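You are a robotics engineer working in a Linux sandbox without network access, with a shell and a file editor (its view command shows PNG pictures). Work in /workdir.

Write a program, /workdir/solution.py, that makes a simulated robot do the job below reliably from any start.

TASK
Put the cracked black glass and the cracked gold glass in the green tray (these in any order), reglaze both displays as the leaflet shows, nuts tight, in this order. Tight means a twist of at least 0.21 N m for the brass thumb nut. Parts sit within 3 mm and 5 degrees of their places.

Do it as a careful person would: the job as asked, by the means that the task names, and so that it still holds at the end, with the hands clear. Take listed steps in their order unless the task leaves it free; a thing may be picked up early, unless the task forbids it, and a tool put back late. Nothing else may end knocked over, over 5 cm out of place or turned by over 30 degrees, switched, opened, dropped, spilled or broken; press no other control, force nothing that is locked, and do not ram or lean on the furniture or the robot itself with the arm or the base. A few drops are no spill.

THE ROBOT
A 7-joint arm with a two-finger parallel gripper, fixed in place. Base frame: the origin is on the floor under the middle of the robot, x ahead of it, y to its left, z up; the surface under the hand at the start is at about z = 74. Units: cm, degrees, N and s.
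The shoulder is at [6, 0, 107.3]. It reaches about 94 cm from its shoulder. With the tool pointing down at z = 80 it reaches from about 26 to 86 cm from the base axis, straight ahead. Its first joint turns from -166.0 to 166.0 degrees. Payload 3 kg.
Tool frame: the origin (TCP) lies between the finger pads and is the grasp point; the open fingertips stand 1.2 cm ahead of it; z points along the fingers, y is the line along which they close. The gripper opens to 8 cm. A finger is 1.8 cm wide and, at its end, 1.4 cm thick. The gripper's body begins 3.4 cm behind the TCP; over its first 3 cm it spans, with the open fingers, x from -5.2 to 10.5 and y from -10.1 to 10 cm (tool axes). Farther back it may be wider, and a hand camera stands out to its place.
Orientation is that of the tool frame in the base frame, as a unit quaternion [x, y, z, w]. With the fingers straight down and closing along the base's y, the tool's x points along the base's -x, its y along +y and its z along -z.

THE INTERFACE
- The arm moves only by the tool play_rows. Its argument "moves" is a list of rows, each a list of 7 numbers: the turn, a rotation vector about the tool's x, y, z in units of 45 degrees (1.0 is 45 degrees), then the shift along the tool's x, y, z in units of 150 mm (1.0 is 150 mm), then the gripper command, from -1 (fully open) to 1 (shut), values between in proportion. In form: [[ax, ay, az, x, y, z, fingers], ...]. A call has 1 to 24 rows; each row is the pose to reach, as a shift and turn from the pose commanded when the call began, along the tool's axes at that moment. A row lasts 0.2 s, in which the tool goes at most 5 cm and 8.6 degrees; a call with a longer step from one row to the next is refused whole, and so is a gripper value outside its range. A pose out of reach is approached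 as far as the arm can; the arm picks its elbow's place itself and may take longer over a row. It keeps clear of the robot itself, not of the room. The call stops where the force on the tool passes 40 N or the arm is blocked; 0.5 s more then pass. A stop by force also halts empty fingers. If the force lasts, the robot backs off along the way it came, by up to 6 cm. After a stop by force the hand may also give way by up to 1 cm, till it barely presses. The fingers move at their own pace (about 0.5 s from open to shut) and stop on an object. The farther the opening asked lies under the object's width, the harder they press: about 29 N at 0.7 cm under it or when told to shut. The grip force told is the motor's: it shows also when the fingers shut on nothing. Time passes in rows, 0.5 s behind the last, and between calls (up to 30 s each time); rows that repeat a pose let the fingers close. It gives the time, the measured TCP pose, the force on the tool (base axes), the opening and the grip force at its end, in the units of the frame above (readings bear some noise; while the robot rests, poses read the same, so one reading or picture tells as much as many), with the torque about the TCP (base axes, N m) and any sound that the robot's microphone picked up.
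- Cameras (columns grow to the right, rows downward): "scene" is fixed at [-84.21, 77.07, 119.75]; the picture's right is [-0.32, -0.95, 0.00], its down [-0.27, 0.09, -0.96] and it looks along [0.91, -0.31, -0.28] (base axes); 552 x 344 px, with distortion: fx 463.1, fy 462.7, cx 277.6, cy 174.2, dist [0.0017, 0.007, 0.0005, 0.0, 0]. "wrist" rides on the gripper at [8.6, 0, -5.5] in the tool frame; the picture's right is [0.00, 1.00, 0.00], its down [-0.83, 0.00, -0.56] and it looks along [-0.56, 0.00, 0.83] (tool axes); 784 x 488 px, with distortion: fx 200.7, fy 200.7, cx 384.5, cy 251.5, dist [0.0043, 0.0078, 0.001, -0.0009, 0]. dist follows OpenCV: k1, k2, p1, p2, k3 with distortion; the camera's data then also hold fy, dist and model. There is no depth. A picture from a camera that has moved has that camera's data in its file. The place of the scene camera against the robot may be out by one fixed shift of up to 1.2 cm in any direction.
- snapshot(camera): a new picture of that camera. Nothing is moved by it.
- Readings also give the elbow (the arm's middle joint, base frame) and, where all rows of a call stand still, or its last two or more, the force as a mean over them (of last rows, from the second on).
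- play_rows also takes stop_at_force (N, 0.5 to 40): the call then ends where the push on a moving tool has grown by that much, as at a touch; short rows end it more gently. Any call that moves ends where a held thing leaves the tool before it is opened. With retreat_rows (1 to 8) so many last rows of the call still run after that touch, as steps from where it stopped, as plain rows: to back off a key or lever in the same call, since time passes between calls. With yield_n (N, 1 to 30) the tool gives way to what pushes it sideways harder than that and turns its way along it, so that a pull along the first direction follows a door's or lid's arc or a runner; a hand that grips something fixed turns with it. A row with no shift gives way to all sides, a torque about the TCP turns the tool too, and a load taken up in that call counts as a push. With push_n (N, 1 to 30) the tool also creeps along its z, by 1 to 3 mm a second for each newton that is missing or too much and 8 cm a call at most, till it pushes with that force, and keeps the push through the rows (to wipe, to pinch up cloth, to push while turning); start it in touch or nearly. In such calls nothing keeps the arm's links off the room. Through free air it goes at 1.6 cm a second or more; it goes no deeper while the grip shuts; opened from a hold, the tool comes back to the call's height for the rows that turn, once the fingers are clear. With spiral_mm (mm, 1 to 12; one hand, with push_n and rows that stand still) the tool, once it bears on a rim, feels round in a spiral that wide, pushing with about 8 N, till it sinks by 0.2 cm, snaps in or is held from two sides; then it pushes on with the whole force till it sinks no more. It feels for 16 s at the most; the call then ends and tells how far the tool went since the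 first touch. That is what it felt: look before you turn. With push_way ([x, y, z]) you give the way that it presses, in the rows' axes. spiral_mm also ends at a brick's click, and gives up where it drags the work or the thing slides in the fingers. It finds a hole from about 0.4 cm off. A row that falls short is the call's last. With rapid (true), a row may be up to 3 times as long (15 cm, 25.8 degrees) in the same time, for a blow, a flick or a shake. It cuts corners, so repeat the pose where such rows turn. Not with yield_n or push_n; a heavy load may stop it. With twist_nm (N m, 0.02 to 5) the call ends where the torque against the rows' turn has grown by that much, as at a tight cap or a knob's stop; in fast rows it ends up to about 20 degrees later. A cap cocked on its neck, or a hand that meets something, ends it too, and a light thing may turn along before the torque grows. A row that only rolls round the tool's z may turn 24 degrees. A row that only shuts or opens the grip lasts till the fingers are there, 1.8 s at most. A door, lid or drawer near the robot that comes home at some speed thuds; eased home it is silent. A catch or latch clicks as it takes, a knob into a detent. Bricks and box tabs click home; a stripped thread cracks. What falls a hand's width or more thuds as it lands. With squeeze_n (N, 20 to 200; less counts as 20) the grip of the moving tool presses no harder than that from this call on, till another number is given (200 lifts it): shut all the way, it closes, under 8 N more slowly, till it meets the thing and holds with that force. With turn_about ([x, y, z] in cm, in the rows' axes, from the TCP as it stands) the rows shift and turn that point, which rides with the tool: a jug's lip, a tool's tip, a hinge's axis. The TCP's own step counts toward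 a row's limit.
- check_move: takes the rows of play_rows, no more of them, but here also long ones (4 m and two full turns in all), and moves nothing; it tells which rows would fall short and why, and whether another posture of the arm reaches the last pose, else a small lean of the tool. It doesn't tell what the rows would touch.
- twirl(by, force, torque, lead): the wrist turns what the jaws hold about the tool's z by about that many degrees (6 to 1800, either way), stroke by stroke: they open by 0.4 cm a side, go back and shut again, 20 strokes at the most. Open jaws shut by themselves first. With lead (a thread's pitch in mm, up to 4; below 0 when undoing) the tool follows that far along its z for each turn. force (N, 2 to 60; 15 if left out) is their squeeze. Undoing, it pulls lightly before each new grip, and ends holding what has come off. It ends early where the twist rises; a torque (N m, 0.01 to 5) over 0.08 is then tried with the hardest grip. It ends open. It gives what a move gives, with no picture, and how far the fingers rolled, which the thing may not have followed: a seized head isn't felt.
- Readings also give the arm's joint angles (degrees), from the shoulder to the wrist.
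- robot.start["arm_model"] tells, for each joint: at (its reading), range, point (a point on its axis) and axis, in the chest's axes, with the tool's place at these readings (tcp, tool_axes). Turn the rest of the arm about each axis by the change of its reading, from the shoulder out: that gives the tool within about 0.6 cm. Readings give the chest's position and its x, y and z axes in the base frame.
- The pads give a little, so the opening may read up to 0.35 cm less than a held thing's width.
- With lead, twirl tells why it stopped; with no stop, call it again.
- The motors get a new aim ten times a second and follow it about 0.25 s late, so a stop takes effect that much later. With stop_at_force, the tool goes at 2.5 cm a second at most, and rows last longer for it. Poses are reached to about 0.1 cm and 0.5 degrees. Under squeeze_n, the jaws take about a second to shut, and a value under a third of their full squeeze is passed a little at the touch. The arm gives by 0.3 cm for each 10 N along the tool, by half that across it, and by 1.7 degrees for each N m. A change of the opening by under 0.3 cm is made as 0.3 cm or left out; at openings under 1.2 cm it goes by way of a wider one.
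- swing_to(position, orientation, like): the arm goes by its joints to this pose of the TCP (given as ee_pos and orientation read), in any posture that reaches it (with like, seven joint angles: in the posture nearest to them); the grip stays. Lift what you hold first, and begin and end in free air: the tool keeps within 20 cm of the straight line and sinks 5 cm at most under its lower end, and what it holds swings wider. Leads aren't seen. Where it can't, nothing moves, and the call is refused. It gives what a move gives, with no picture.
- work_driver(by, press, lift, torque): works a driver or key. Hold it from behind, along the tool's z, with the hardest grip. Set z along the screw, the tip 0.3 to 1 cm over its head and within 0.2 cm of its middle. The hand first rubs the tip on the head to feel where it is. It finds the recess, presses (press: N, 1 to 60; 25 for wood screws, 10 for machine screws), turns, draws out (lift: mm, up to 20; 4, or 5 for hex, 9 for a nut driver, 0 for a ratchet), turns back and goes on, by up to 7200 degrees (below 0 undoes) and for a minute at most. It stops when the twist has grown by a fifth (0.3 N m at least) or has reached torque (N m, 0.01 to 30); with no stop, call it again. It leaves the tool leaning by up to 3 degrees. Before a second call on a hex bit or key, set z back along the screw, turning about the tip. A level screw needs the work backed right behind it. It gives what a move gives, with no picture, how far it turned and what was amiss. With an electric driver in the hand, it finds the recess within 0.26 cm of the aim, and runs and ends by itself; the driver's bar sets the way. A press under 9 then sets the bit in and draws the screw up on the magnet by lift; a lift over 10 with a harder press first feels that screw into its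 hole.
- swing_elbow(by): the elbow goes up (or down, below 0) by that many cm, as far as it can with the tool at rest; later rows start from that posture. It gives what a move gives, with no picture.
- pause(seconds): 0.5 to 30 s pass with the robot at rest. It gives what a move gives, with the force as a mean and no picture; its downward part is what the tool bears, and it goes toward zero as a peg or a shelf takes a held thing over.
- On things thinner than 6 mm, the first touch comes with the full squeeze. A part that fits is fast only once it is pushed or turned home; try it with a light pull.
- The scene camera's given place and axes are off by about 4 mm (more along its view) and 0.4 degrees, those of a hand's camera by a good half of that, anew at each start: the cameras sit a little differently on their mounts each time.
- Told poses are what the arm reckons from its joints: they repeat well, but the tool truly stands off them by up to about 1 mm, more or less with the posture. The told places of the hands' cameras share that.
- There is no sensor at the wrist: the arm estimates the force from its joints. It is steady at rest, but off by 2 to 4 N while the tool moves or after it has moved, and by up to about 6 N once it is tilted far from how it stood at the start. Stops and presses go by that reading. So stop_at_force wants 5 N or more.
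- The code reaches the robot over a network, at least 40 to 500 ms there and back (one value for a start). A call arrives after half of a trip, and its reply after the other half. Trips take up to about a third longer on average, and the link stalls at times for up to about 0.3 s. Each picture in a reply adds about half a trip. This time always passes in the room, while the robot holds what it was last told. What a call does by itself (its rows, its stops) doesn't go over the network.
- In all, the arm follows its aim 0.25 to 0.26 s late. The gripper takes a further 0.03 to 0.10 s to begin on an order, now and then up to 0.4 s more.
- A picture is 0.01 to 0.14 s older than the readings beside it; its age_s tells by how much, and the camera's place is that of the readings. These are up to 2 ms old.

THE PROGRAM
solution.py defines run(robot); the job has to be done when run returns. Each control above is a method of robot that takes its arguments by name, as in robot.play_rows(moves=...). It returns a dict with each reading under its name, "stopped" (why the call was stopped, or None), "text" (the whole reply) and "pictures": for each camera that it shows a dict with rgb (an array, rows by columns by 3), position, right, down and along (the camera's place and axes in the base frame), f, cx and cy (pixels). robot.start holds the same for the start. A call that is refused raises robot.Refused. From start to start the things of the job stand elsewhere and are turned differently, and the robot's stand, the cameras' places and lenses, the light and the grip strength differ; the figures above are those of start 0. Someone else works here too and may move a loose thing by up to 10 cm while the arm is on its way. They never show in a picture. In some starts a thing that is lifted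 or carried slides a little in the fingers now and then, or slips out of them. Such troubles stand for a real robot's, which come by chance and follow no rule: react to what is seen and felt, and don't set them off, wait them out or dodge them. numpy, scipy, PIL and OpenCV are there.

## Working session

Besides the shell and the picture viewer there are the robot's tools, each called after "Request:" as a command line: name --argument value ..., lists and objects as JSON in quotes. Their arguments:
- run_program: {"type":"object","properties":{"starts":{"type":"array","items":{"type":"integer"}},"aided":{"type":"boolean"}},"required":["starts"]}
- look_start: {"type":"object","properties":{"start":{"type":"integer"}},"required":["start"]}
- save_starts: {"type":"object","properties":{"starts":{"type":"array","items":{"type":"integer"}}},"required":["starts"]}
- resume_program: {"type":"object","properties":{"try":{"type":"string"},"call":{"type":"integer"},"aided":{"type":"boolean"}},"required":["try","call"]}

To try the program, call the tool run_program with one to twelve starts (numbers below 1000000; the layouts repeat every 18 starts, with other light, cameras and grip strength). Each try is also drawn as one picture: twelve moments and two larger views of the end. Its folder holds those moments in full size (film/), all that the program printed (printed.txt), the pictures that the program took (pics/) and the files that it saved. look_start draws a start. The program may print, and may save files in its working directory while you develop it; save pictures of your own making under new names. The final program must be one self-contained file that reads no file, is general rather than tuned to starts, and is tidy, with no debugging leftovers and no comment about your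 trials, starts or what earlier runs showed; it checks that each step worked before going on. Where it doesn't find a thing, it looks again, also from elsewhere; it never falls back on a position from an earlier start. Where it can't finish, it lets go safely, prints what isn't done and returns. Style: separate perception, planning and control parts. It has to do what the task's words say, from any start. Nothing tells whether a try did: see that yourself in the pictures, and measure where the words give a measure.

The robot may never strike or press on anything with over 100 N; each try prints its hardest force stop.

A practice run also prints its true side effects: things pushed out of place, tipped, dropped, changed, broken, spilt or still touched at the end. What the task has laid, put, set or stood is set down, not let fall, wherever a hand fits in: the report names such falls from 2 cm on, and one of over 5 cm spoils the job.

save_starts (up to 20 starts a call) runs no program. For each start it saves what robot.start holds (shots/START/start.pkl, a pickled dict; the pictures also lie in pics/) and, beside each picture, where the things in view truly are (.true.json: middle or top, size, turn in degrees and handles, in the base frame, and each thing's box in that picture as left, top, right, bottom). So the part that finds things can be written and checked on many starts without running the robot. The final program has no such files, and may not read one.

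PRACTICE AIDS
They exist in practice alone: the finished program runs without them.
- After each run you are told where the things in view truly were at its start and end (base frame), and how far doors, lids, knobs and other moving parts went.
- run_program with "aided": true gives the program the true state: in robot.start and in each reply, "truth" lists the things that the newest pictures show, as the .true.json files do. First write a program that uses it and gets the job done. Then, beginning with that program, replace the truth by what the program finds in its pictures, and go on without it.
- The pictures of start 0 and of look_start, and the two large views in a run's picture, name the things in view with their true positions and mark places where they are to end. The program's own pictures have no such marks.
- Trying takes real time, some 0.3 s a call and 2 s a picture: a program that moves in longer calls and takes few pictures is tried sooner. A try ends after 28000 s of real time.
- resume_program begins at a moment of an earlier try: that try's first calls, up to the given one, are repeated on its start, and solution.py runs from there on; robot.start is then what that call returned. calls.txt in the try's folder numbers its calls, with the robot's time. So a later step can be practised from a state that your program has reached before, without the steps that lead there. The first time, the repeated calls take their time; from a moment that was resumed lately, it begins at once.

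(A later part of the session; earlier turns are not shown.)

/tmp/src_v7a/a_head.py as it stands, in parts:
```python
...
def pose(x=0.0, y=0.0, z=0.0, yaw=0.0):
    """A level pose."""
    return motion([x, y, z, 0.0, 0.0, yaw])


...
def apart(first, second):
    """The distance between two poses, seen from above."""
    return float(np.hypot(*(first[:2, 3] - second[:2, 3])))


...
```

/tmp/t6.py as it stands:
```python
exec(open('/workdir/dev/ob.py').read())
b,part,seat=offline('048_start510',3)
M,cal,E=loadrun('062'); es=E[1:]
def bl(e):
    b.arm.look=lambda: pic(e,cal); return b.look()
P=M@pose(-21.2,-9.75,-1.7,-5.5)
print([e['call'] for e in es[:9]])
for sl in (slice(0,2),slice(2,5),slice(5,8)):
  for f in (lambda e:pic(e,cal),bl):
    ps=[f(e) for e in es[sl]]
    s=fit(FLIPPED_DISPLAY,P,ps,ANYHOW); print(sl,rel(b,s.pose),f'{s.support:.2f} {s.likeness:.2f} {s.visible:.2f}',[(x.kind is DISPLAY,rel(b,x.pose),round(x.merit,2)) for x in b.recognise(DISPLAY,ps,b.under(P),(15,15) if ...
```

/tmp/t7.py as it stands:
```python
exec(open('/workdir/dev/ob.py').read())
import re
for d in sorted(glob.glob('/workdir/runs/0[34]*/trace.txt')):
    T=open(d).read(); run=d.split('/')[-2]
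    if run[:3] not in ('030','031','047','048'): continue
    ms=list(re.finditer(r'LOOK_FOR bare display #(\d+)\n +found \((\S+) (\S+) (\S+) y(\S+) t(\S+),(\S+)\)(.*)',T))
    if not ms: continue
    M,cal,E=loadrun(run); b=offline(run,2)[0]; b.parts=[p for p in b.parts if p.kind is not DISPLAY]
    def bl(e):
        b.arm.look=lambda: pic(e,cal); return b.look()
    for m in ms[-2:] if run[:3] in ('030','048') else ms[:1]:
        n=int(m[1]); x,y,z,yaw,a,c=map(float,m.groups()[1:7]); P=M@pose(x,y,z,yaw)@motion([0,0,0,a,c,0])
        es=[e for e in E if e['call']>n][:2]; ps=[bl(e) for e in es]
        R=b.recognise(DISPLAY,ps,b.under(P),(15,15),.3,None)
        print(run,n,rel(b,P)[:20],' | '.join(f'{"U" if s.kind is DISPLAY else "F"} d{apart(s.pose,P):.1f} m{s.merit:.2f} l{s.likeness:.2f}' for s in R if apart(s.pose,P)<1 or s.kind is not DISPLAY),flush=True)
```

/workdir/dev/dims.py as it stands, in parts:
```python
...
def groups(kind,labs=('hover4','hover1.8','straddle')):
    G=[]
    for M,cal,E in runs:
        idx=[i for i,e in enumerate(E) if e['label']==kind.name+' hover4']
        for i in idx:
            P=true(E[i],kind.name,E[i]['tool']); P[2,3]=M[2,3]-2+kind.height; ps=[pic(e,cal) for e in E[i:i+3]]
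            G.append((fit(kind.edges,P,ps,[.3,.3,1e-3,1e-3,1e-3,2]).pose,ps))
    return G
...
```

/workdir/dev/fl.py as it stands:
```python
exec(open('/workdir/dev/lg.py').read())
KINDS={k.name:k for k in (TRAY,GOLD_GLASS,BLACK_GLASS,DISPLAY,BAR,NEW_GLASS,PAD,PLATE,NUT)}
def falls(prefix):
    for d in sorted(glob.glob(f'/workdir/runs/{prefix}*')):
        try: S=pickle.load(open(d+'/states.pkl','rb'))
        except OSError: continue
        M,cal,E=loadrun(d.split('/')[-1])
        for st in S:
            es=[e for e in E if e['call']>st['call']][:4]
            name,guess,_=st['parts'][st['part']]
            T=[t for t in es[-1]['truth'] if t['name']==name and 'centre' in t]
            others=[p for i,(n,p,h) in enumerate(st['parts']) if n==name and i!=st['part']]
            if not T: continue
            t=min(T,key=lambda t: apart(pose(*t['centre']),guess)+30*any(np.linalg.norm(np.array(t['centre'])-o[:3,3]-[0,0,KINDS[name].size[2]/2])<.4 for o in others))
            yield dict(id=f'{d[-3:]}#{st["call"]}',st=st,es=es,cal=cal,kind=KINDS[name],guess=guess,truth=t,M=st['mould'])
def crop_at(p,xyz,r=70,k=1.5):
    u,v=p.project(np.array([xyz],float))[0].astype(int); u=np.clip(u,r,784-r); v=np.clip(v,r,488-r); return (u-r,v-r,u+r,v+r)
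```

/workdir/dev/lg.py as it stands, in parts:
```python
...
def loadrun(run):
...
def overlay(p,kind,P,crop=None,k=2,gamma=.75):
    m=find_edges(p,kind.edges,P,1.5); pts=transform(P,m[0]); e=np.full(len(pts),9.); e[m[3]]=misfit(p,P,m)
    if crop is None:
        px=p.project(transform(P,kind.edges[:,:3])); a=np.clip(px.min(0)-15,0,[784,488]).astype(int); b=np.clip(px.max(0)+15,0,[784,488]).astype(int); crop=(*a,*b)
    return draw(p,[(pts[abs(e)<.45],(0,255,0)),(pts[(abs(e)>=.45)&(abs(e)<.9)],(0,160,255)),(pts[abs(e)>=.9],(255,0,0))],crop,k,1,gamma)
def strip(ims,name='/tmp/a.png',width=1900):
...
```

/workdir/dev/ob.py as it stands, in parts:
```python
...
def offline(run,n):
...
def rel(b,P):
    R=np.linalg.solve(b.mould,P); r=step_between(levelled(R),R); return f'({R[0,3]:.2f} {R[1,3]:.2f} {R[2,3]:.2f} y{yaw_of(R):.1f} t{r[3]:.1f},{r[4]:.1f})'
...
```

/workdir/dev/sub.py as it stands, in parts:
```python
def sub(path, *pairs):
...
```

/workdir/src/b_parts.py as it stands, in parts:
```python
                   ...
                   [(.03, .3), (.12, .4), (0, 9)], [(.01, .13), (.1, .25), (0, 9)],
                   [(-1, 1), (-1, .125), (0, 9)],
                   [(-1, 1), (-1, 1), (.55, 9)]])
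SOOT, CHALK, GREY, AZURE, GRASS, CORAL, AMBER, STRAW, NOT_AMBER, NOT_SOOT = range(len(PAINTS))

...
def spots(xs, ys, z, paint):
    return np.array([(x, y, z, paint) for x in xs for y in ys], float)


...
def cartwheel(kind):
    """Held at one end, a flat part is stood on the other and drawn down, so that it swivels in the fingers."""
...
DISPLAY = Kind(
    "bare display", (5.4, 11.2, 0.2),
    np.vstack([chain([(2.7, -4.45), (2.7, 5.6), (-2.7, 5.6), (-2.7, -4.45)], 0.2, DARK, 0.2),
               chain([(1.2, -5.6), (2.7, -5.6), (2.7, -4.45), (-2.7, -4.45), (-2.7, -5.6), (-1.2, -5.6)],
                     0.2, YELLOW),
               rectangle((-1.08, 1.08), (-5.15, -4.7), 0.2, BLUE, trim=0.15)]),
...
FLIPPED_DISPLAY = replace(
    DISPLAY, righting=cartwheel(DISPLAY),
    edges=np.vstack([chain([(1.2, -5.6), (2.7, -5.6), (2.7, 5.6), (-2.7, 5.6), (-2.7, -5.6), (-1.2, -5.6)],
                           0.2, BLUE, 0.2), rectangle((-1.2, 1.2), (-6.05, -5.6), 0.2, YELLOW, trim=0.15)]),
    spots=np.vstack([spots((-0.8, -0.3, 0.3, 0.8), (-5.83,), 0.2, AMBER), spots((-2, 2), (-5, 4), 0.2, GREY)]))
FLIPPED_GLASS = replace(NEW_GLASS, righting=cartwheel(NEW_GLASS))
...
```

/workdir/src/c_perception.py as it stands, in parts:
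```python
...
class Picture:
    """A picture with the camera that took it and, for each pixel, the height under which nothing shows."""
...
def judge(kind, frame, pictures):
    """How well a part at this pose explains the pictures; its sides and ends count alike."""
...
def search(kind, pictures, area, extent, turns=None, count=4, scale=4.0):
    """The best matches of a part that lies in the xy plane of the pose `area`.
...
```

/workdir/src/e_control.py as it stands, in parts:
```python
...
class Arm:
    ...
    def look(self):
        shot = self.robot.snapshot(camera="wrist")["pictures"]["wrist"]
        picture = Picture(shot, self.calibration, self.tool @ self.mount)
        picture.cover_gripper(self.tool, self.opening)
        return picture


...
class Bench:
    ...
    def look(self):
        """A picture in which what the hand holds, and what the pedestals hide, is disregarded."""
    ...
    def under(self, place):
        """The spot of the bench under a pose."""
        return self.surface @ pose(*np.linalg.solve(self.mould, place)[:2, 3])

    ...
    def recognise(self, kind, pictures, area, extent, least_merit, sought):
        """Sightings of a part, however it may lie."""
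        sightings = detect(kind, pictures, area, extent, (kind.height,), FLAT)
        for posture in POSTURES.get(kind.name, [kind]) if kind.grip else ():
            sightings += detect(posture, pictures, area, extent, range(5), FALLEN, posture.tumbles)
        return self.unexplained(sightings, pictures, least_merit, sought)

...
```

```bash
cd /workdir && cat > /tmp/e.py <<'EOF'
exec(open('/workdir/dev/sub.py').read())
sub('src/b_parts.py',
("""                   [(-1, 1), (-1, .125), (0, 9)],
                   [(-1, 1), (-1, 1), (.55, 9)]])
SOOT, CHALK, GREY, AZURE, GRASS, CORAL, AMBER, STRAW, NOT_AMBER, NOT_SOOT""",
"""                   [(.085, .22), (.1, .24), (0, 9)], [(-1, 1), (-1, .125), (0, 9)],
                   [(-1, 1), (-1, 1), (.55, 9)]])
SOOT, CHALK, GREY, AZURE, GRASS, CORAL, AMBER, STRAW, ORANGE, NOT_AMBER, NOT_SOOT"""),
("spots((-0.8, -0.3, 0.3, 0.8), (-5.83,), 0.2, AMBER)","spots((-0.8, -0.3, 0.3, 0.8), (-5.83,), 0.2, ORANGE)"))
EOF
python3 /tmp/e.py; sed -i 's/for s in R if apart(s.pose,P)<1 or s.kind is not DISPLAY)/for s in R if s.kind is not DISPLAY and s.likeness>.6 and s.merit>.4)/; s/print(run,n,rel(b,P)\[:20\],/print(run[:3],run[-3:],n,f"U{R[0].merit:.2f}",/' /tmp/t7.py; timeout 570 python3 /tmp/t7.py | grep "F d"; python3 /tmp/t6.py | cut -c1-200
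```

```text
030 200 73 U0.98 F d0.4 m0.56 l0.75 | F d9.1 m0.40 l0.88
030 201 78 U0.95 F d1.2 m0.60 l1.00
030 201 116 U0.84 F d1.0 m0.56 l0.75
030 203 260 U0.90 F d1.1 m0.42 l0.88
030 204 205 U0.78 F d5.5 m0.70 l1.00
030 207 165 U0.89 F d7.8 m0.48 l0.81
030 208 152 U0.76 F d9.1 m0.47 l0.81
030 209 157 U0.84 F d12.2 m0.46 l0.69 | F d1.0 m0.41 l0.62
030 209 178 U0.97 F d1.2 m0.45 l0.94
031 300 84 U0.80 F d9.2 m0.52 l0.75 | F d0.4 m0.47 l0.75
031 301 127 U0.83 F d0.4 m0.44 l0.62 | F d9.3 m0.44 l0.75
031 302 88 U0.83 F d14.5 m0.55 l0.75 | F d0.4 m0.51 l0.75 | F d9.2 m0.42 l0.75
031 303 84 U0.85 F d9.3 m0.63 l0.75 | F d0.4 m0.57 l0.75 | F d17.6 m0.51 l0.87
031 304 84 U0.82 F d9.2 m0.50 l0.75 | F d0.4 m0.47 l0.75
031 305 84 U0.83 F d0.0 m0.58 l0.75 | F d9.3 m0.46 l0.75
031 306 84 U0.84 F d0.4 m0.53 l0.75
031 307 84 U0.88 F d0.4 m0.56 l0.75 | F d9.3 m0.48 l0.75
031 308 84 U0.99 F d17.7 m0.62 l0.80 | F d9.4 m0.54 l1.00 | F d0.4 m0.53 l0.75
031 309 84 U0.89 F d0.4 m0.45 l0.69 | F d9.3 m0.44 l0.75
031 310 84 U0.84 F d0.4 m0.51 l0.75 | F d17.7 m0.51 l0.62 | F d9.3 m0.45 l0.75
031 311 91 U0.85 F d9.3 m0.56 l0.75 | F d0.4 m0.56 l0.75
047 400 80 U0.84 F d0.4 m0.43 l0.75 | F d9.3 m0.43 l0.75
047 403 83 U0.86 F d0.4 m0.44 l0.75
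047 406 91 U0.87 F d20.5 m0.63 l0.86 | F d0.9 m0.46 l0.75 | F d9.2 m0.45 l0.75
047 407 134 U0.91 F d0.4 m0.49 l0.75
047 408 81 U0.90 F d1.2 m0.47 l0.75 | F d9.3 m0.47 l0.75
047 409 81 U0.93 F d0.4 m0.49 l0.75 | F d9.3 m0.42 l0.75
047 410 83 U0.89 F d0.4 m0.45 l0.75 | F d15.1 m0.44 l0.75 | F d9.3 m0.42 l0.75
048 500 109 U0.95 F d0.4 m0.46 l0.75 | F d8.9 m0.43 l0.75 | F d16.0 m0.42 l0.69
048 500 135 U0.81 F d14.1 m0.53 l0.75 | F d0.4 m0.51 l0.69 | F d9.9 m0.51 l0.75
048 501 132 U0.86 F d9.0 m0.56 l0.75 | F d1.1 m0.49 l0.75
048 502 144 U0.77 F d1.0 m0.44 l0.75
048 503 82 U0.93 F d0.4 m0.45 l0.75
048 503 110 U0.86 F d9.7 m0.55 l0.75 | F d0.9 m0.51 l0.75
048 504 165 U0.80 F d8.8 m0.58 l1.00
048 505 101 U0.93 F d1.2 m0.48 l0.77 | F d8.2 m0.46 l0.75
048 507 175 U0.96 F d10.1 m0.54 l0.75 | F d1.2 m0.47 l0.81
048 508 145 U0.95 F d0.4 m0.47 l0.75 | F d9.0 m0.44 l0.75 | F d17.8 m0.44 l0.75
048 508 197 U0.78 F d0.0 m0.60 l0.75
048 509 140 U0.79 F d0.0 m0.57 l0.62
048 510 112 U0.87 F d16.5 m0.65 l1.00 | F d8.5 m0.49 l0.75 | F d13.0 m0.48 l1.00
048 510 128 U0.91 F d16.2 m0.56 l1.00 | F d12.8 m0.43 l1.00
048 511 420 U0.75 F d13.2 m0.66 l1.00
[5, 7, 9, 11, 13, 15, 17, 19, 21]
slice(0, 2, None) (-21.35 -9.71 -1.67 y-5.7 t-0.8,-4.2) 0.54 0.88 1.00 [(False, '(-21.35 -9.73 -1.72 y-4.8 t-0.0,-8.3)', np.float64(0.57)), (False, '(-5.69 -2.51 1.92 y2.3 t3.4,2.7)', np.float64(0.43)
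slice(0, 2, None) (-21.10 -9.80 -1.71 y-5.7 t2.1,0.1) 0.60 1.00 0.73 [(False, '(-21.11 -9.81 -1.72 y-5.8 t2.5,-0.2)', np.float64(0.6)), (False, '(-5.69 -2.51 1.92 y2.3 t3.4,2.7)', np.float64(0.43)), (
slice(2, 5, None) (-21.10 -9.77 -1.74 y-5.2 t1.2,0.3) 0.45 0.96 1.00 [(False, '(-21.10 -9.77 -1.74 y-5.2 t1.2,0.1)', np.float64(0.43)), (True, '(-21.10 -9.57 0.28 y174.8 t-0.6,1.1)', np.float64(0.37))
slice(2, 5, None) (-21.10 -9.77 -1.74 y-5.2 t1.2,0.3) 0.54 1.00 1.00 [(False, '(-21.10 -9.77 -1.74 y-5.2 t1.3,0.6)', np.float64(0.55)), (True, '(-21.10 -9.57 0.28 y174.8 t-0.6,1.1)', np.float64(0.37))
slice(5, 8, None) (-21.09 -9.71 -1.71 y-5.1 t0.7,-1.1) 0.45 1.00 1.00 [(False, '(-21.09 -9.72 -1.71 y-5.1 t0.7,-1.2)', np.float64(0.46)), (True, '(-22.00 -10.47 -0.67 y-7.1 t2.7,4.3)', np.float64(0.38
slice(5, 8, None) (-21.09 -9.72 -1.71 y-5.2 t0.8,-1.1) 0.61 1.00 0.69 [(False, '(-21.09 -9.72 -1.71 y-5.2 t0.8,-1.1)', np.float64(0.61)), (True, '(-22.05 -10.49 -0.71 y-7.5 t3.2,4.6)', np.float64(0.42
```

```bash
cd /workdir
cat > /tmp/t9.py <<'EOF'
exec(open('/workdir/dev/ob.py').read())
import re
ims=[]
for run,n in (('030_start204',205),('048_start511',420),('048_start510',112),('048_start504',165),('047_start406',91),('031_start308',84)):
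    T=open(f'/workdir/runs/{run}/trace.txt').read()
    m=re.search(rf'LOOK_FOR bare display #({n})\n +found \((\S+) (\S+) (\S+) y(\S+) t(\S+),(\S+)\)(.*)',T)
    M,cal,E=loadrun(run); b=offline(run,2)[0]; b.parts=[p for p in b.parts if p.kind is not DISPLAY]
    def bl(e):
        b.arm.look=lambda: pic(e,cal); return b.look()
    x,y,z,yaw,a,c=map(float,m.groups()[1:7]); P=M@pose(x,y,z,yaw)
    ps=[bl(e) for e in [e for e in E if e['call']>n][:2]]
    s=[s for s in b.recognise(DISPLAY,ps,b.under(P),(15,15),.3,None) if s.kind is not DISPLAY and apart(s.pose,P)>2][0]
    print(run,rel(b,s.pose),round(s.merit,2),round(s.likeness,2),round(s.visible,2))
    p=max(ps,key=lambda p:judge(s.kind,s.pose,[p]).visible); ims.append(overlay(p,s.kind,s.pose,k=2))
strip(ims)
EOF
python3 /tmp/t9.py
```

```text
030_start204 (-22.44 -13.28 -1.17 y82.8 t14.0,-3.7) 0.7 1.0 0.7
048_start511 (-24.93 -9.78 -0.99 y89.4 t11.9,-1.8) 0.66 1.0 0.7
048_start510 (-27.63 -9.67 -1.82 y-6.5 t1.9,-8.1) 0.65 1.0 0.6
048_start504 (-25.32 -12.10 -1.05 y72.7 t12.5,-3.3) 0.58 1.0 0.63
047_start406 (-4.94 -2.43 1.04 y6.4 t6.0,9.7) 0.63 0.86 1.0
031_start308 (-4.82 -2.38 1.04 y5.8 t5.4,11.8) 0.62 0.8 1.0
```

View /tmp/a.png

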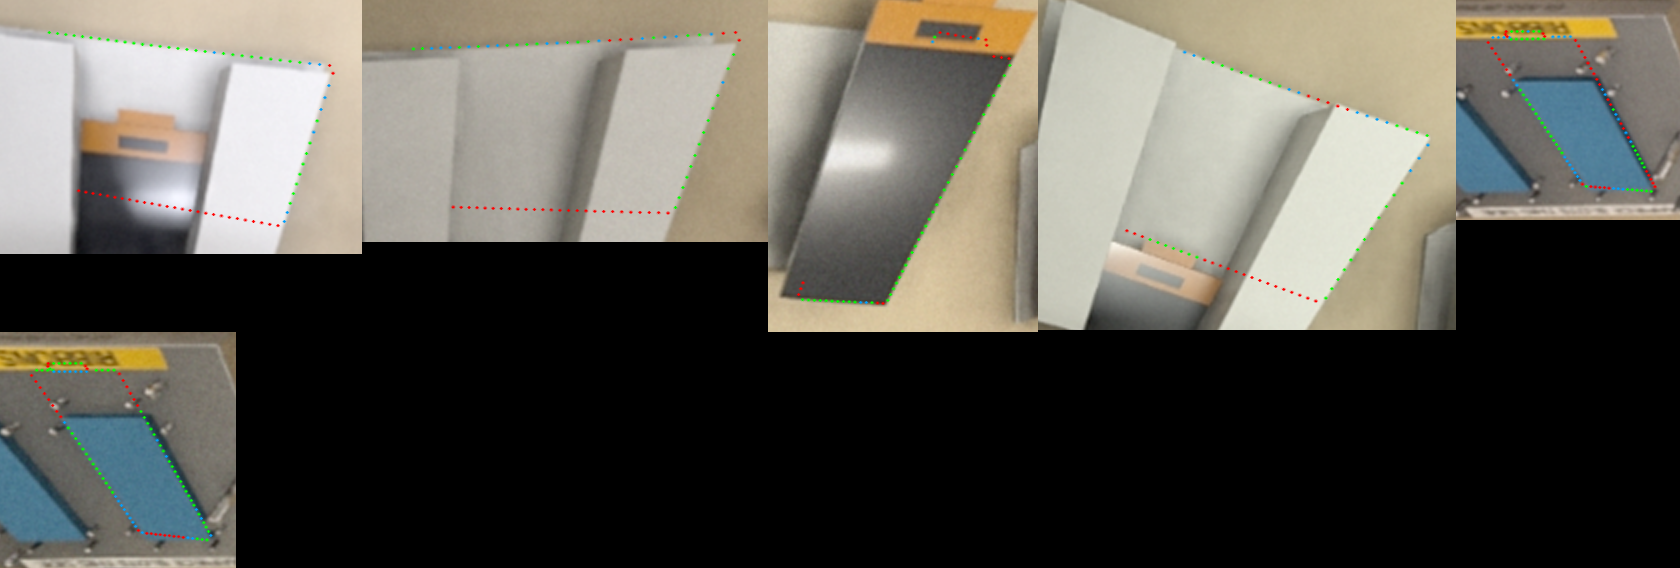

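```bash
cd /workdir && wc -l src/*.py && cat src/a_head.py src/b_parts.py
```

```text
   83 src/a_head.py
  253 src/b_parts.py
  326 src/c_perception.py
  389 src/d_planning.py
  646 src/e_control.py
  146 src/f_job.py
 1843 total
"""Scrap two cracked glasses and reglaze both displays in the bonding mould.

The file has five parts: geometry helpers, the catalogue of parts, perception,
planning and control; the job at the end ties them together.
Lengths are in cm, angles in degrees and poses are 4 x 4 matrices in the base frame.
"""
from dataclasses import dataclass, field, replace
from functools import cached_property
from itertools import combinations, islice, product

import cv2
import numpy as np
from scipy.ndimage import gaussian_filter1d
from scipy.optimize import least_squares, linprog
from scipy.spatial.transform import Rotation


# ============================================================================
# Geometry
# ============================================================================

def pose(x=0.0, y=0.0, z=0.0, yaw=0.0):
    """A level pose."""
    return motion([x, y, z, 0.0, 0.0, yaw])


def motion(step):
    """The pose of a shift and a rotation vector."""
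    result = np.eye(4)
    result[:3, :3] = Rotation.from_rotvec(np.radians(step[3:])).as_matrix()
    result[:3, 3] = step[:3]
    return result


def step_between(start, end):
    """The shift and rotation vector from one pose to another, in the axes of the first."""
    change = np.linalg.solve(start, end)
    return np.r_[change[:3, 3], np.degrees(Rotation.from_matrix(change[:3, :3]).as_rotvec())]


def transform(frame, points):
    return np.asarray(points, float) @ frame[:3, :3].T + frame[:3, 3]


def raised(frame, height):
    return pose(z=height) @ frame


def yaw_of(frame):
    return np.degrees(np.arctan2(frame[1, 0] - frame[0, 1], frame[0, 0] + frame[1, 1]))


def tilt_of(frame):
    return np.degrees(np.arccos(np.clip(frame[2, 2], -1.0, 1.0)))


def levelled(frame):
    return pose(*frame[:3, 3], yaw_of(frame))


def unit(angle):
    return pose(yaw=angle)[:2, 0]


def apart(first, second):
    """The distance between two poses, seen from above."""
    return float(np.hypot(*(first[:2, 3] - second[:2, 3])))


def wrap(angle, period=360.0):
    return (angle + period / 2) % period - period / 2


def box(x, y, z):
    """The corners of a box that is given by three ranges."""
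    return np.array([(a, b, c) for a in x for b in y for c in z], float)


def grid(x, y, z, spacing):
    """Points all over a level rectangle that is given by two ranges."""
    xs, ys = (np.linspace(*ends, int(np.ptp(ends) / spacing) + 2) for ends in (x, y))
    return box(xs, ys, (z,))


# ============================================================================
# Catalogue: what the parts look like
# ============================================================================
# A part's origin is the middle of its underside. Its edges are rows of
# (point, outward normal, depth of the wall under the edge, index of a tone);
# the tone is the mix of red, green and blue that is greater inside the edge.
# Its spots are rows of (point, index of a paint); a paint is a range of
# redness, of yellowness and of lightness. Its faces are the rectangles that a
# hand meets from above, each as the pose of its middle and its two half sizes.

TONES = np.array([(-.22, -.65, -.13), (.2, .3, .5), (-.7, 0, .7), (.7, 0, -.7),
                  (.7, -.7, 0), (-.7, .7, 0), (.3, 0, -1), (-1, 0, .4)], np.float32)
DARK, WHITE, BLUE, YELLOW, RED, GREEN, GOLD, TINTED = range(len(TONES))

PAINTS = np.array([[(-.05, .05), (-.04, .065), (0, .72)], [(-.04, .045), (-.04, .055), (.85, 9)],
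                   [(-.05, .05), (-.04, .055), (0, 9)], [(-1, -.06), (-1, -.02), (0, 9)],
                   [(-1, -.1), (.08, 1), (0, 9)], [(.18, .38), (.03, .15), (0, 9)],
                   [(.03, .3), (.12, .4), (0, 9)], [(.01, .13), (.1, .25), (0, 9)],
                   [(.085, .22), (.1, .24), (0, 9)], [(-1, 1), (-1, .125), (0, 9)],
                   [(-1, 1), (-1, 1), (.55, 9)]])
SOOT, CHALK, GREY, AZURE, GRASS, CORAL, AMBER, STRAW, ORANGE, NOT_AMBER, NOT_SOOT = range(len(PAINTS))


def line(start, end, z, tone, wall=0.0, trim=0.2):
    """An edge that has the inside on its left."""
    start, end = np.array(start, float), np.array(end, float)
    length = np.linalg.norm(end - start)
    along = (end - start) / length
    stations = np.linspace(trim, length - trim, max(2, round(length / 0.35)))
    return np.array([[*(start + s * along), z, along[1], -along[0], wall, tone] for s in stations])


def chain(corners, z, tone, wall=0.0, trim=0.2):
    return np.vstack([line(a, b, z, tone, wall, trim) for a, b in zip(corners, corners[1:])])


def outline(corners, z, tone, wall=0.0, trim=0.2):
    return chain(corners + corners[:1], z, tone, wall, trim)


def rectangle(x, y, z, tone, wall=0.0, trim=0.2):
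    corners = [(x[0], y[0]), (x[1], y[0]), (x[1], y[1]), (x[0], y[1])]
    return outline(corners, z, tone, wall, trim)


def circle(x, y, radius, z, tone, wall=0.0, count=16):
    angles = np.arange(count) * 2 * np.pi / count
    return np.array([[x + radius * c, y + radius * s, z, c, s, wall, tone]
                     for c, s in zip(np.cos(angles), np.sin(angles))])


def dodecagon(radius, z, tone, wall):
    corners = circle(0, 0, radius, z, tone, count=24)[1::2, :2]
    return outline(list(corners), z, tone, wall)


def spots(xs, ys, z, paint):
    return np.array([(x, y, z, paint) for x in xs for y in ys], float)


def ring(radius, z, paint):
    return np.c_[circle(0, 0, radius, z, 0, count=8)[:, :3], np.full(8, paint)]


def face(x, y, z, half_x, half_y):
    return [(pose(x, y, z), (half_x, half_y))]


def mirrored_faces(x, y, *rest):
    return [each for a in {x, -x} for b in {y, -y} for each in face(a, b, *rest)]


@dataclass
class Grip:
    span: float                   # the part's width between the fingers
    tips: float                   # height of the fingertips over its underside
    headings: tuple               # of the tool, against the part
    offsets: tuple = (0.0,)       # of the fingers from its middle, along the heading
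    rolls: tuple = (0.0,)         # of the tool; the fingers square a thick part up as they shut
    play: tuple = (0.15, 0.05, 0.3, 2, 3, 1)      # how far it may shift and turn between them


@dataclass
class Righting:
    """How a part that lies the wrong way up is set on a pedestal, and rolled there towards its x."""
    perch: np.ndarray             # its pose on the pedestal
    span: float = 0.0             # its width between the fingers that roll it
    turns: tuple = ()             # the x and z of their tips and their lean, station by station, for each grip
    outwards: tuple = (-115, 115)                 # the ways of rolling that suit the wrist, from the arm's direction


@dataclass(eq=False)
class Kind:
    name: str
    size: tuple
    edges: np.ndarray
    spots: np.ndarray
    symmetry: float = 360.0       # the turn after which it looks the same
    height: float = 0.0           # of its underside over the bench, as supplied
    count: int = 1
    grip: Grip = None
    faces: list = None
    tumbles: tuple = ((15, 0), (0, 22))           # tilts about its x and y, either way, that a fall leads to
    drawing: np.ndarray = field(default_factory=pose)     # the frame of its edges and spots
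    righting: Righting = None     # for one that lies the wrong way up

    def __post_init__(self):
        width, length, thickness = self.size
        self.faces = self.faces or face(0, 0, thickness, width / 2, length / 2)
        self.ranges = (-width / 2, width / 2), (-length / 2, length / 2)
        self.corners = box(*self.ranges, (0, thickness))
        self.underside = grid(*self.ranges, 0, 0.3)

    def displacement(self, first, second):
        """How far its corners lie apart at two poses, seen from above."""
        return np.hypot(*(transform(first, self.corners) - transform(second, self.corners))[:, :2].T).max()

    def rise(self, first, second):
        """How much higher each of its corners lies at the second of two poses."""
        return (transform(second, self.corners) - transform(first, self.corners))[:, 2]


BENCH_HEIGHT = 74.0               # roughly; it is measured on the mould
BASE_HEIGHT, REST_HEIGHT = 2.0, 2.5
BED_X, BAR_Y, STUD_X = 4.2, 6.4, 9.8
PIN_TOP, DOWEL_TOP, STUD_TOP = 0.82, 1.15, 3.65
TALLEST_PART = 3.5
NUT_WHEEL = 1.08                  # the height of a nut's twelve-sided wheel, which has a boss under it


def glass_edges(tone):
    return np.vstack([rectangle((-2.9, 2.9), (-6.1, 6.1), 0.2, tone, 0.2, 0.6),
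                      chain([(2.55, 4.5), (2.55, -4.47), (-2.55, -4.47), (-2.55, 4.5)], 0.2, tone)])


def glass_spots(frame_paint):
    return np.vstack([spots((-2.1, -1.6, 1.6, 2.1), (-5.6, 5.5), 0.2, frame_paint),
                      spots((-1.2, 1.2), (-3, 0, 2), 0.2, GREY)])


def flat_grip(span, tips):
    return Grip(span, tips, (90, -90), (2.0, -2.0, 2.8, -2.8, 0.0, 3.7, -3.7, 4.6, -4.6, 5.5, -5.5), (0, 8, -8))


def cartwheel(kind):
    """Held at one end, a flat part is stood on the other and drawn down, so that it swivels in the fingers."""
    width, length, _ = kind.size
    lever, hold = length - 1.3, length / 2 - 1.3
    standing = [(*((foot, 0) + lever * unit(angle)), lean)
                for foot, angle, lean in ((1.4, 105, -77), (0.8, 122, -57), (0, 140, -22), (-0.9, 158, 10))]
    pads = [(hold, 0, 28), (hold, lever + 1, 28), (standing[0][0], lever + 1, standing[0][2]), *standing,
            (-hold - 3, 6, 0), (-hold, 4, 0), (-hold, 0, 0)]
    tips = [(*((x, z + 0.1) - 0.75 * unit(90 - lean)), lean) for x, z, lean in pads]
    return Righting(pose(yaw=90), width, (tips,), (45, 115))


ROLLS = (0, 4, -4, 8, -8, 12, -12)
REST_PITCH = 9.2                  # of the two pedestals of a double rest
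REST_LINK = face(0, 0, 0.2 - REST_HEIGHT, REST_PITCH / 2, 5)
DISPLAY_UNDER_GLASS = pose(0, -1.6, -0.2)
LABELS = np.vstack([rectangle((-8.5, 8.5), (-8.9, -7.7), 0, YELLOW), rectangle((-8.5, 8.5), (7.7, 8.9), 0, WHITE)])

EMPTY_MOULD = Kind(
    "bonding mould", (23, 18, 0.5),
    np.vstack([LABELS, *(rectangle((x - 2.2, x + 2.2), (-5, 5), 0.5, BLUE, 0.5, 0.3) for x in (-BED_X, BED_X))]),
    spots((-BED_X, BED_X), (-3, 0, 3), 0.5, AZURE))
MOULD = Kind(
    "bonding mould", (23, 18, 0.5),
    np.vstack([LABELS, *(chain(list(side * np.array([(8.5, -8.93), (11.41, -8.93), (11.41, 8.93), (8.5, 8.93)])),
                               0, BLUE, trim=0.3) for side in (1, -1))]),
    np.vstack([spots((-10.5, 10.5), (-8, 8), 0, GREY), spots((-7.8, 7.8), (-8.3,), 0, AMBER)]), height=BASE_HEIGHT,
    faces=(face(0, 0, 0, 11.5, 9) + mirrored_faces(BED_X, 0, 0.5, 2.2, 5)
           + mirrored_faces(STUD_X, 0, STUD_TOP, 0.4, 0.4) + mirrored_faces(7.8, 6.8, DOWEL_TOP, 0.3, 0.3)
           + [each for x, y in ((-3, 4.2), (3, 4.2), (-1.9, 5.9), (1.9, 5.9))
              for each in mirrored_faces(BED_X + x, y, PIN_TOP, 0.2, 0.2)]))
LEAFLET = Kind(
    "leaflet", (42.7, 15, 26), line((-21.3, 0), (21.3, 0), 0.3, WHITE),
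    np.vstack([spots(np.linspace(-20, 20, 9), (z * 0.58,), z, CHALK) for z in (1.5, 4, 7)]),
    count=2, faces=[(motion([0, 7.3, 13, 60, 0, 0]), (21.4, 15))])
PEDESTAL = Kind(
    "top of a pedestal", (3.6, 9, 0), rectangle((-1.8, 1.8), (-4.5, 4.5), 0, WHITE, trim=0.3),
    spots((-1, 1), (-3, 0, 3), 0, GREY), symmetry=180,
    faces=face(0, 0, 0, 1.8, 4.5) + face(0, 0, 0.2 - REST_HEIGHT, 2.6, 5.1))
TRAY = Kind(
    "green tray", (16, 15, 2.5), rectangle((-8, 8), (-7.5, 7.5), 2.4, GREEN, 2.0, 1.2),
    spots((-6, 0, 6), (-6, 6), 1.5, GRASS), symmetry=180,
    faces=face(0, 0, 0.4, 8, 7.5) + mirrored_faces(7.85, 0, 2.5, 0.15, 7.5) + mirrored_faces(0, 7.35, 2.5, 8, 0.15))
GOLD_GLASS = Kind(
    "cracked gold glass", (5.8, 12.2, 0.2), glass_edges(YELLOW), glass_spots(STRAW),
    height=REST_HEIGHT + 0.2, grip=flat_grip(5.8, -0.8))
BLACK_GLASS = Kind(
    "cracked black glass", (5.8, 12.2, 0.2), glass_edges(DARK), glass_spots(SOOT),
    height=REST_HEIGHT + 0.2, grip=flat_grip(5.8, -0.8))
DISPLAY = Kind(
    "bare display", (5.4, 11.2, 0.2),
    np.vstack([chain([(2.7, -4.45), (2.7, 5.6), (-2.7, 5.6), (-2.7, -4.45)], 0.2, DARK, 0.2),
               chain([(1.2, -5.6), (2.7, -5.6), (2.7, -4.45), (-2.7, -4.45), (-2.7, -5.6), (-1.2, -5.6)],
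                     0.2, YELLOW),
               rectangle((-1.08, 1.08), (-5.15, -4.7), 0.2, BLUE, trim=0.15)]),
    np.vstack([spots((-2.2, -1.6, 1.6, 2.2), (-5.05,), 0.2, AMBER), spots((-1.5, 1.5), (-3, 4), 0.2, GREY)]),
    height=REST_HEIGHT, count=2, grip=flat_grip(5.4, -0.75), faces=face(0, 0, 0.2, 2.5, 5.6))
BAR = Kind(
    "black guide bar", (17, 2.4, 1.45),
    outline([(-8.5, -1.2), (8.5, -1.2), (8.5, 1.2), (7.2, 1.2), (7.2, 0.2), (1.2, 0.2), (1.2, 1.2),
             (-1.2, 1.2), (-1.2, 0.2), (-7.2, 0.2), (-7.2, 1.2), (-8.5, 1.2)], 1.45, DARK, 1.45),
    np.vstack([spots(np.linspace(-7, 7, 5), (-0.5,), 1.0, SOOT), spots((-7.8, 0, 7.8), (0.6,), 1.0, SOOT),
               spots((-4.2, 4.2), (-2.8, 2.2), 0.7, NOT_SOOT), spots((-10.2, 10.2), (0,), 0.7, NOT_SOOT)]),
    count=2, grip=Grip(2.4, 0.25, (0, 180), rolls=ROLLS), tumbles=((0, 8), (35, 0)))
NEW_GLASS = Kind(
    "new white glass", (5.8, 12.2, 0.2),
    np.vstack([glass_edges(WHITE), rectangle((-1.2, 1.2), (5.2, 5.55), 0.2, DARK, trim=0.15)]),
    glass_spots(CHALK), height=REST_HEIGHT, count=2, grip=flat_grip(5.8, -0.75))
PAD = Kind(
    "orange press pad", (5.6, 11.8, 0.4), rectangle((-2.8, 2.8), (-5.9, 5.9), 0.4, RED, 0.4, 0.6),
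    spots((-2, 2), (-5, 0, 5), 0.4, CORAL),
    symmetry=180, height=REST_HEIGHT, count=2, grip=flat_grip(5.6, -0.5))
PLATE = Kind(
    "clear press plate", (22, 13.2, 3.5),
    np.vstack([rectangle((-11, 11), (-6.6, 6.6), 0.8, TINTED), circle(0, 0, 1.38, 3.4, DARK, 1.6, 32)]),
    ring(0.7, 3.0, SOOT), symmetry=180,
    grip=Grip(2.8, 1.5, (90, -90, 60, -60, 120, -120), play=(0.1, 0.008, 0.3, 1, 2, 4)),
    faces=face(0, 0, 0.8, 11, 6.6) + face(0, 0, 3.5, 1.4, 1.4))
NUT = Kind(
    "brass thumb nut", (3, 3, 1.5),
    np.vstack([dodecagon(1.49, 1.5, GOLD, NUT_WHEEL), circle(0, 0, 0.42, 1.5, DARK, count=12)]),
    np.vstack([ring(0.95, 1.4, AMBER), ring(2.9, 0.8, NOT_AMBER)]),
    symmetry=30, count=2, grip=Grip(2.9, 0.25, range(0, 360, 15), rolls=ROLLS, play=(0.008, 0.008, 0.3, 1, 2, 4)))

# The postures in which a fall may leave a part. Those of a bar share its x axis.
FLIPPED_DISPLAY = replace(
    DISPLAY, righting=cartwheel(DISPLAY),
    edges=np.vstack([chain([(1.2, -5.6), (2.7, -5.6), (2.7, 5.6), (-2.7, 5.6), (-2.7, -5.6), (-1.2, -5.6)],
                           0.2, BLUE, 0.2), rectangle((-1.2, 1.2), (-6.05, -5.6), 0.2, YELLOW, trim=0.15)]),
    spots=np.vstack([spots((-0.8, -0.3, 0.3, 0.8), (-5.83,), 0.2, ORANGE), spots((-2, 2), (-5, 4), 0.2, GREY)]))
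FLIPPED_GLASS = replace(NEW_GLASS, righting=cartwheel(NEW_GLASS))
KEY_MARKS = box((-1.55, 0, 1.55), (-5.27,), (0.2,))       # all that tells the front of a new glass from its back
FLIPPED_NUT = replace(
    NUT, edges=np.vstack([dodecagon(1.49, NUT_WHEEL, GOLD, NUT_WHEEL), circle(0, 0, 0.42, 1.5, DARK, count=12)]),
    spots=np.vstack([ring(1.0, 1.0, AMBER), ring(2.9, 0.5, NOT_AMBER)]),
    righting=Righting(pose(), 2.9, (((0, 0.54, -25), (0, 1.45, 62)), ((0, 1.45, -25), (0, 0.96, 62)))))
FLIPPED_BAR = replace(
    BAR, drawing=pose(yaw=180),
    righting=Righting(pose(yaw=-90), 2.4, (((-1.2, 0.5, -22), (-1.0, 2.45, 50)), ((-0.1, 1.9, -22), (0.3, 1.5, 45)))))
TEETH_UP = replace(
    BAR, size=(17, 1.45, 2.4), faces=None, grip=Grip(1.45, 0.8, (0, 180), rolls=ROLLS), tumbles=((0, 8),),
    drawing=motion([0, 0.725, 1.2, 90, 0, 0]), righting=Righting(pose(yaw=-90), 2.4, FLIPPED_BAR.righting.turns[1:]))
TEETH_DOWN = replace(
    TEETH_UP, grip=replace(TEETH_UP.grip, tips=1.5), drawing=motion([0, -0.725, 1.2, -90, 0, 0]),
    righting=Righting(pose(-1.2, yaw=90) @ motion([0, 0, 0, 38, 0, 0]) @ pose(0, 0.725)))
POSTURES = {NUT.name: (NUT, FLIPPED_NUT), BAR.name: (BAR, TEETH_UP, TEETH_DOWN),
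            DISPLAY.name: (DISPLAY, FLIPPED_DISPLAY)}
END_FOR_END = {BAR: FLIPPED_BAR, FLIPPED_BAR: BAR, TEETH_UP: TEETH_UP, TEETH_DOWN: TEETH_DOWN}    # these look alike
```

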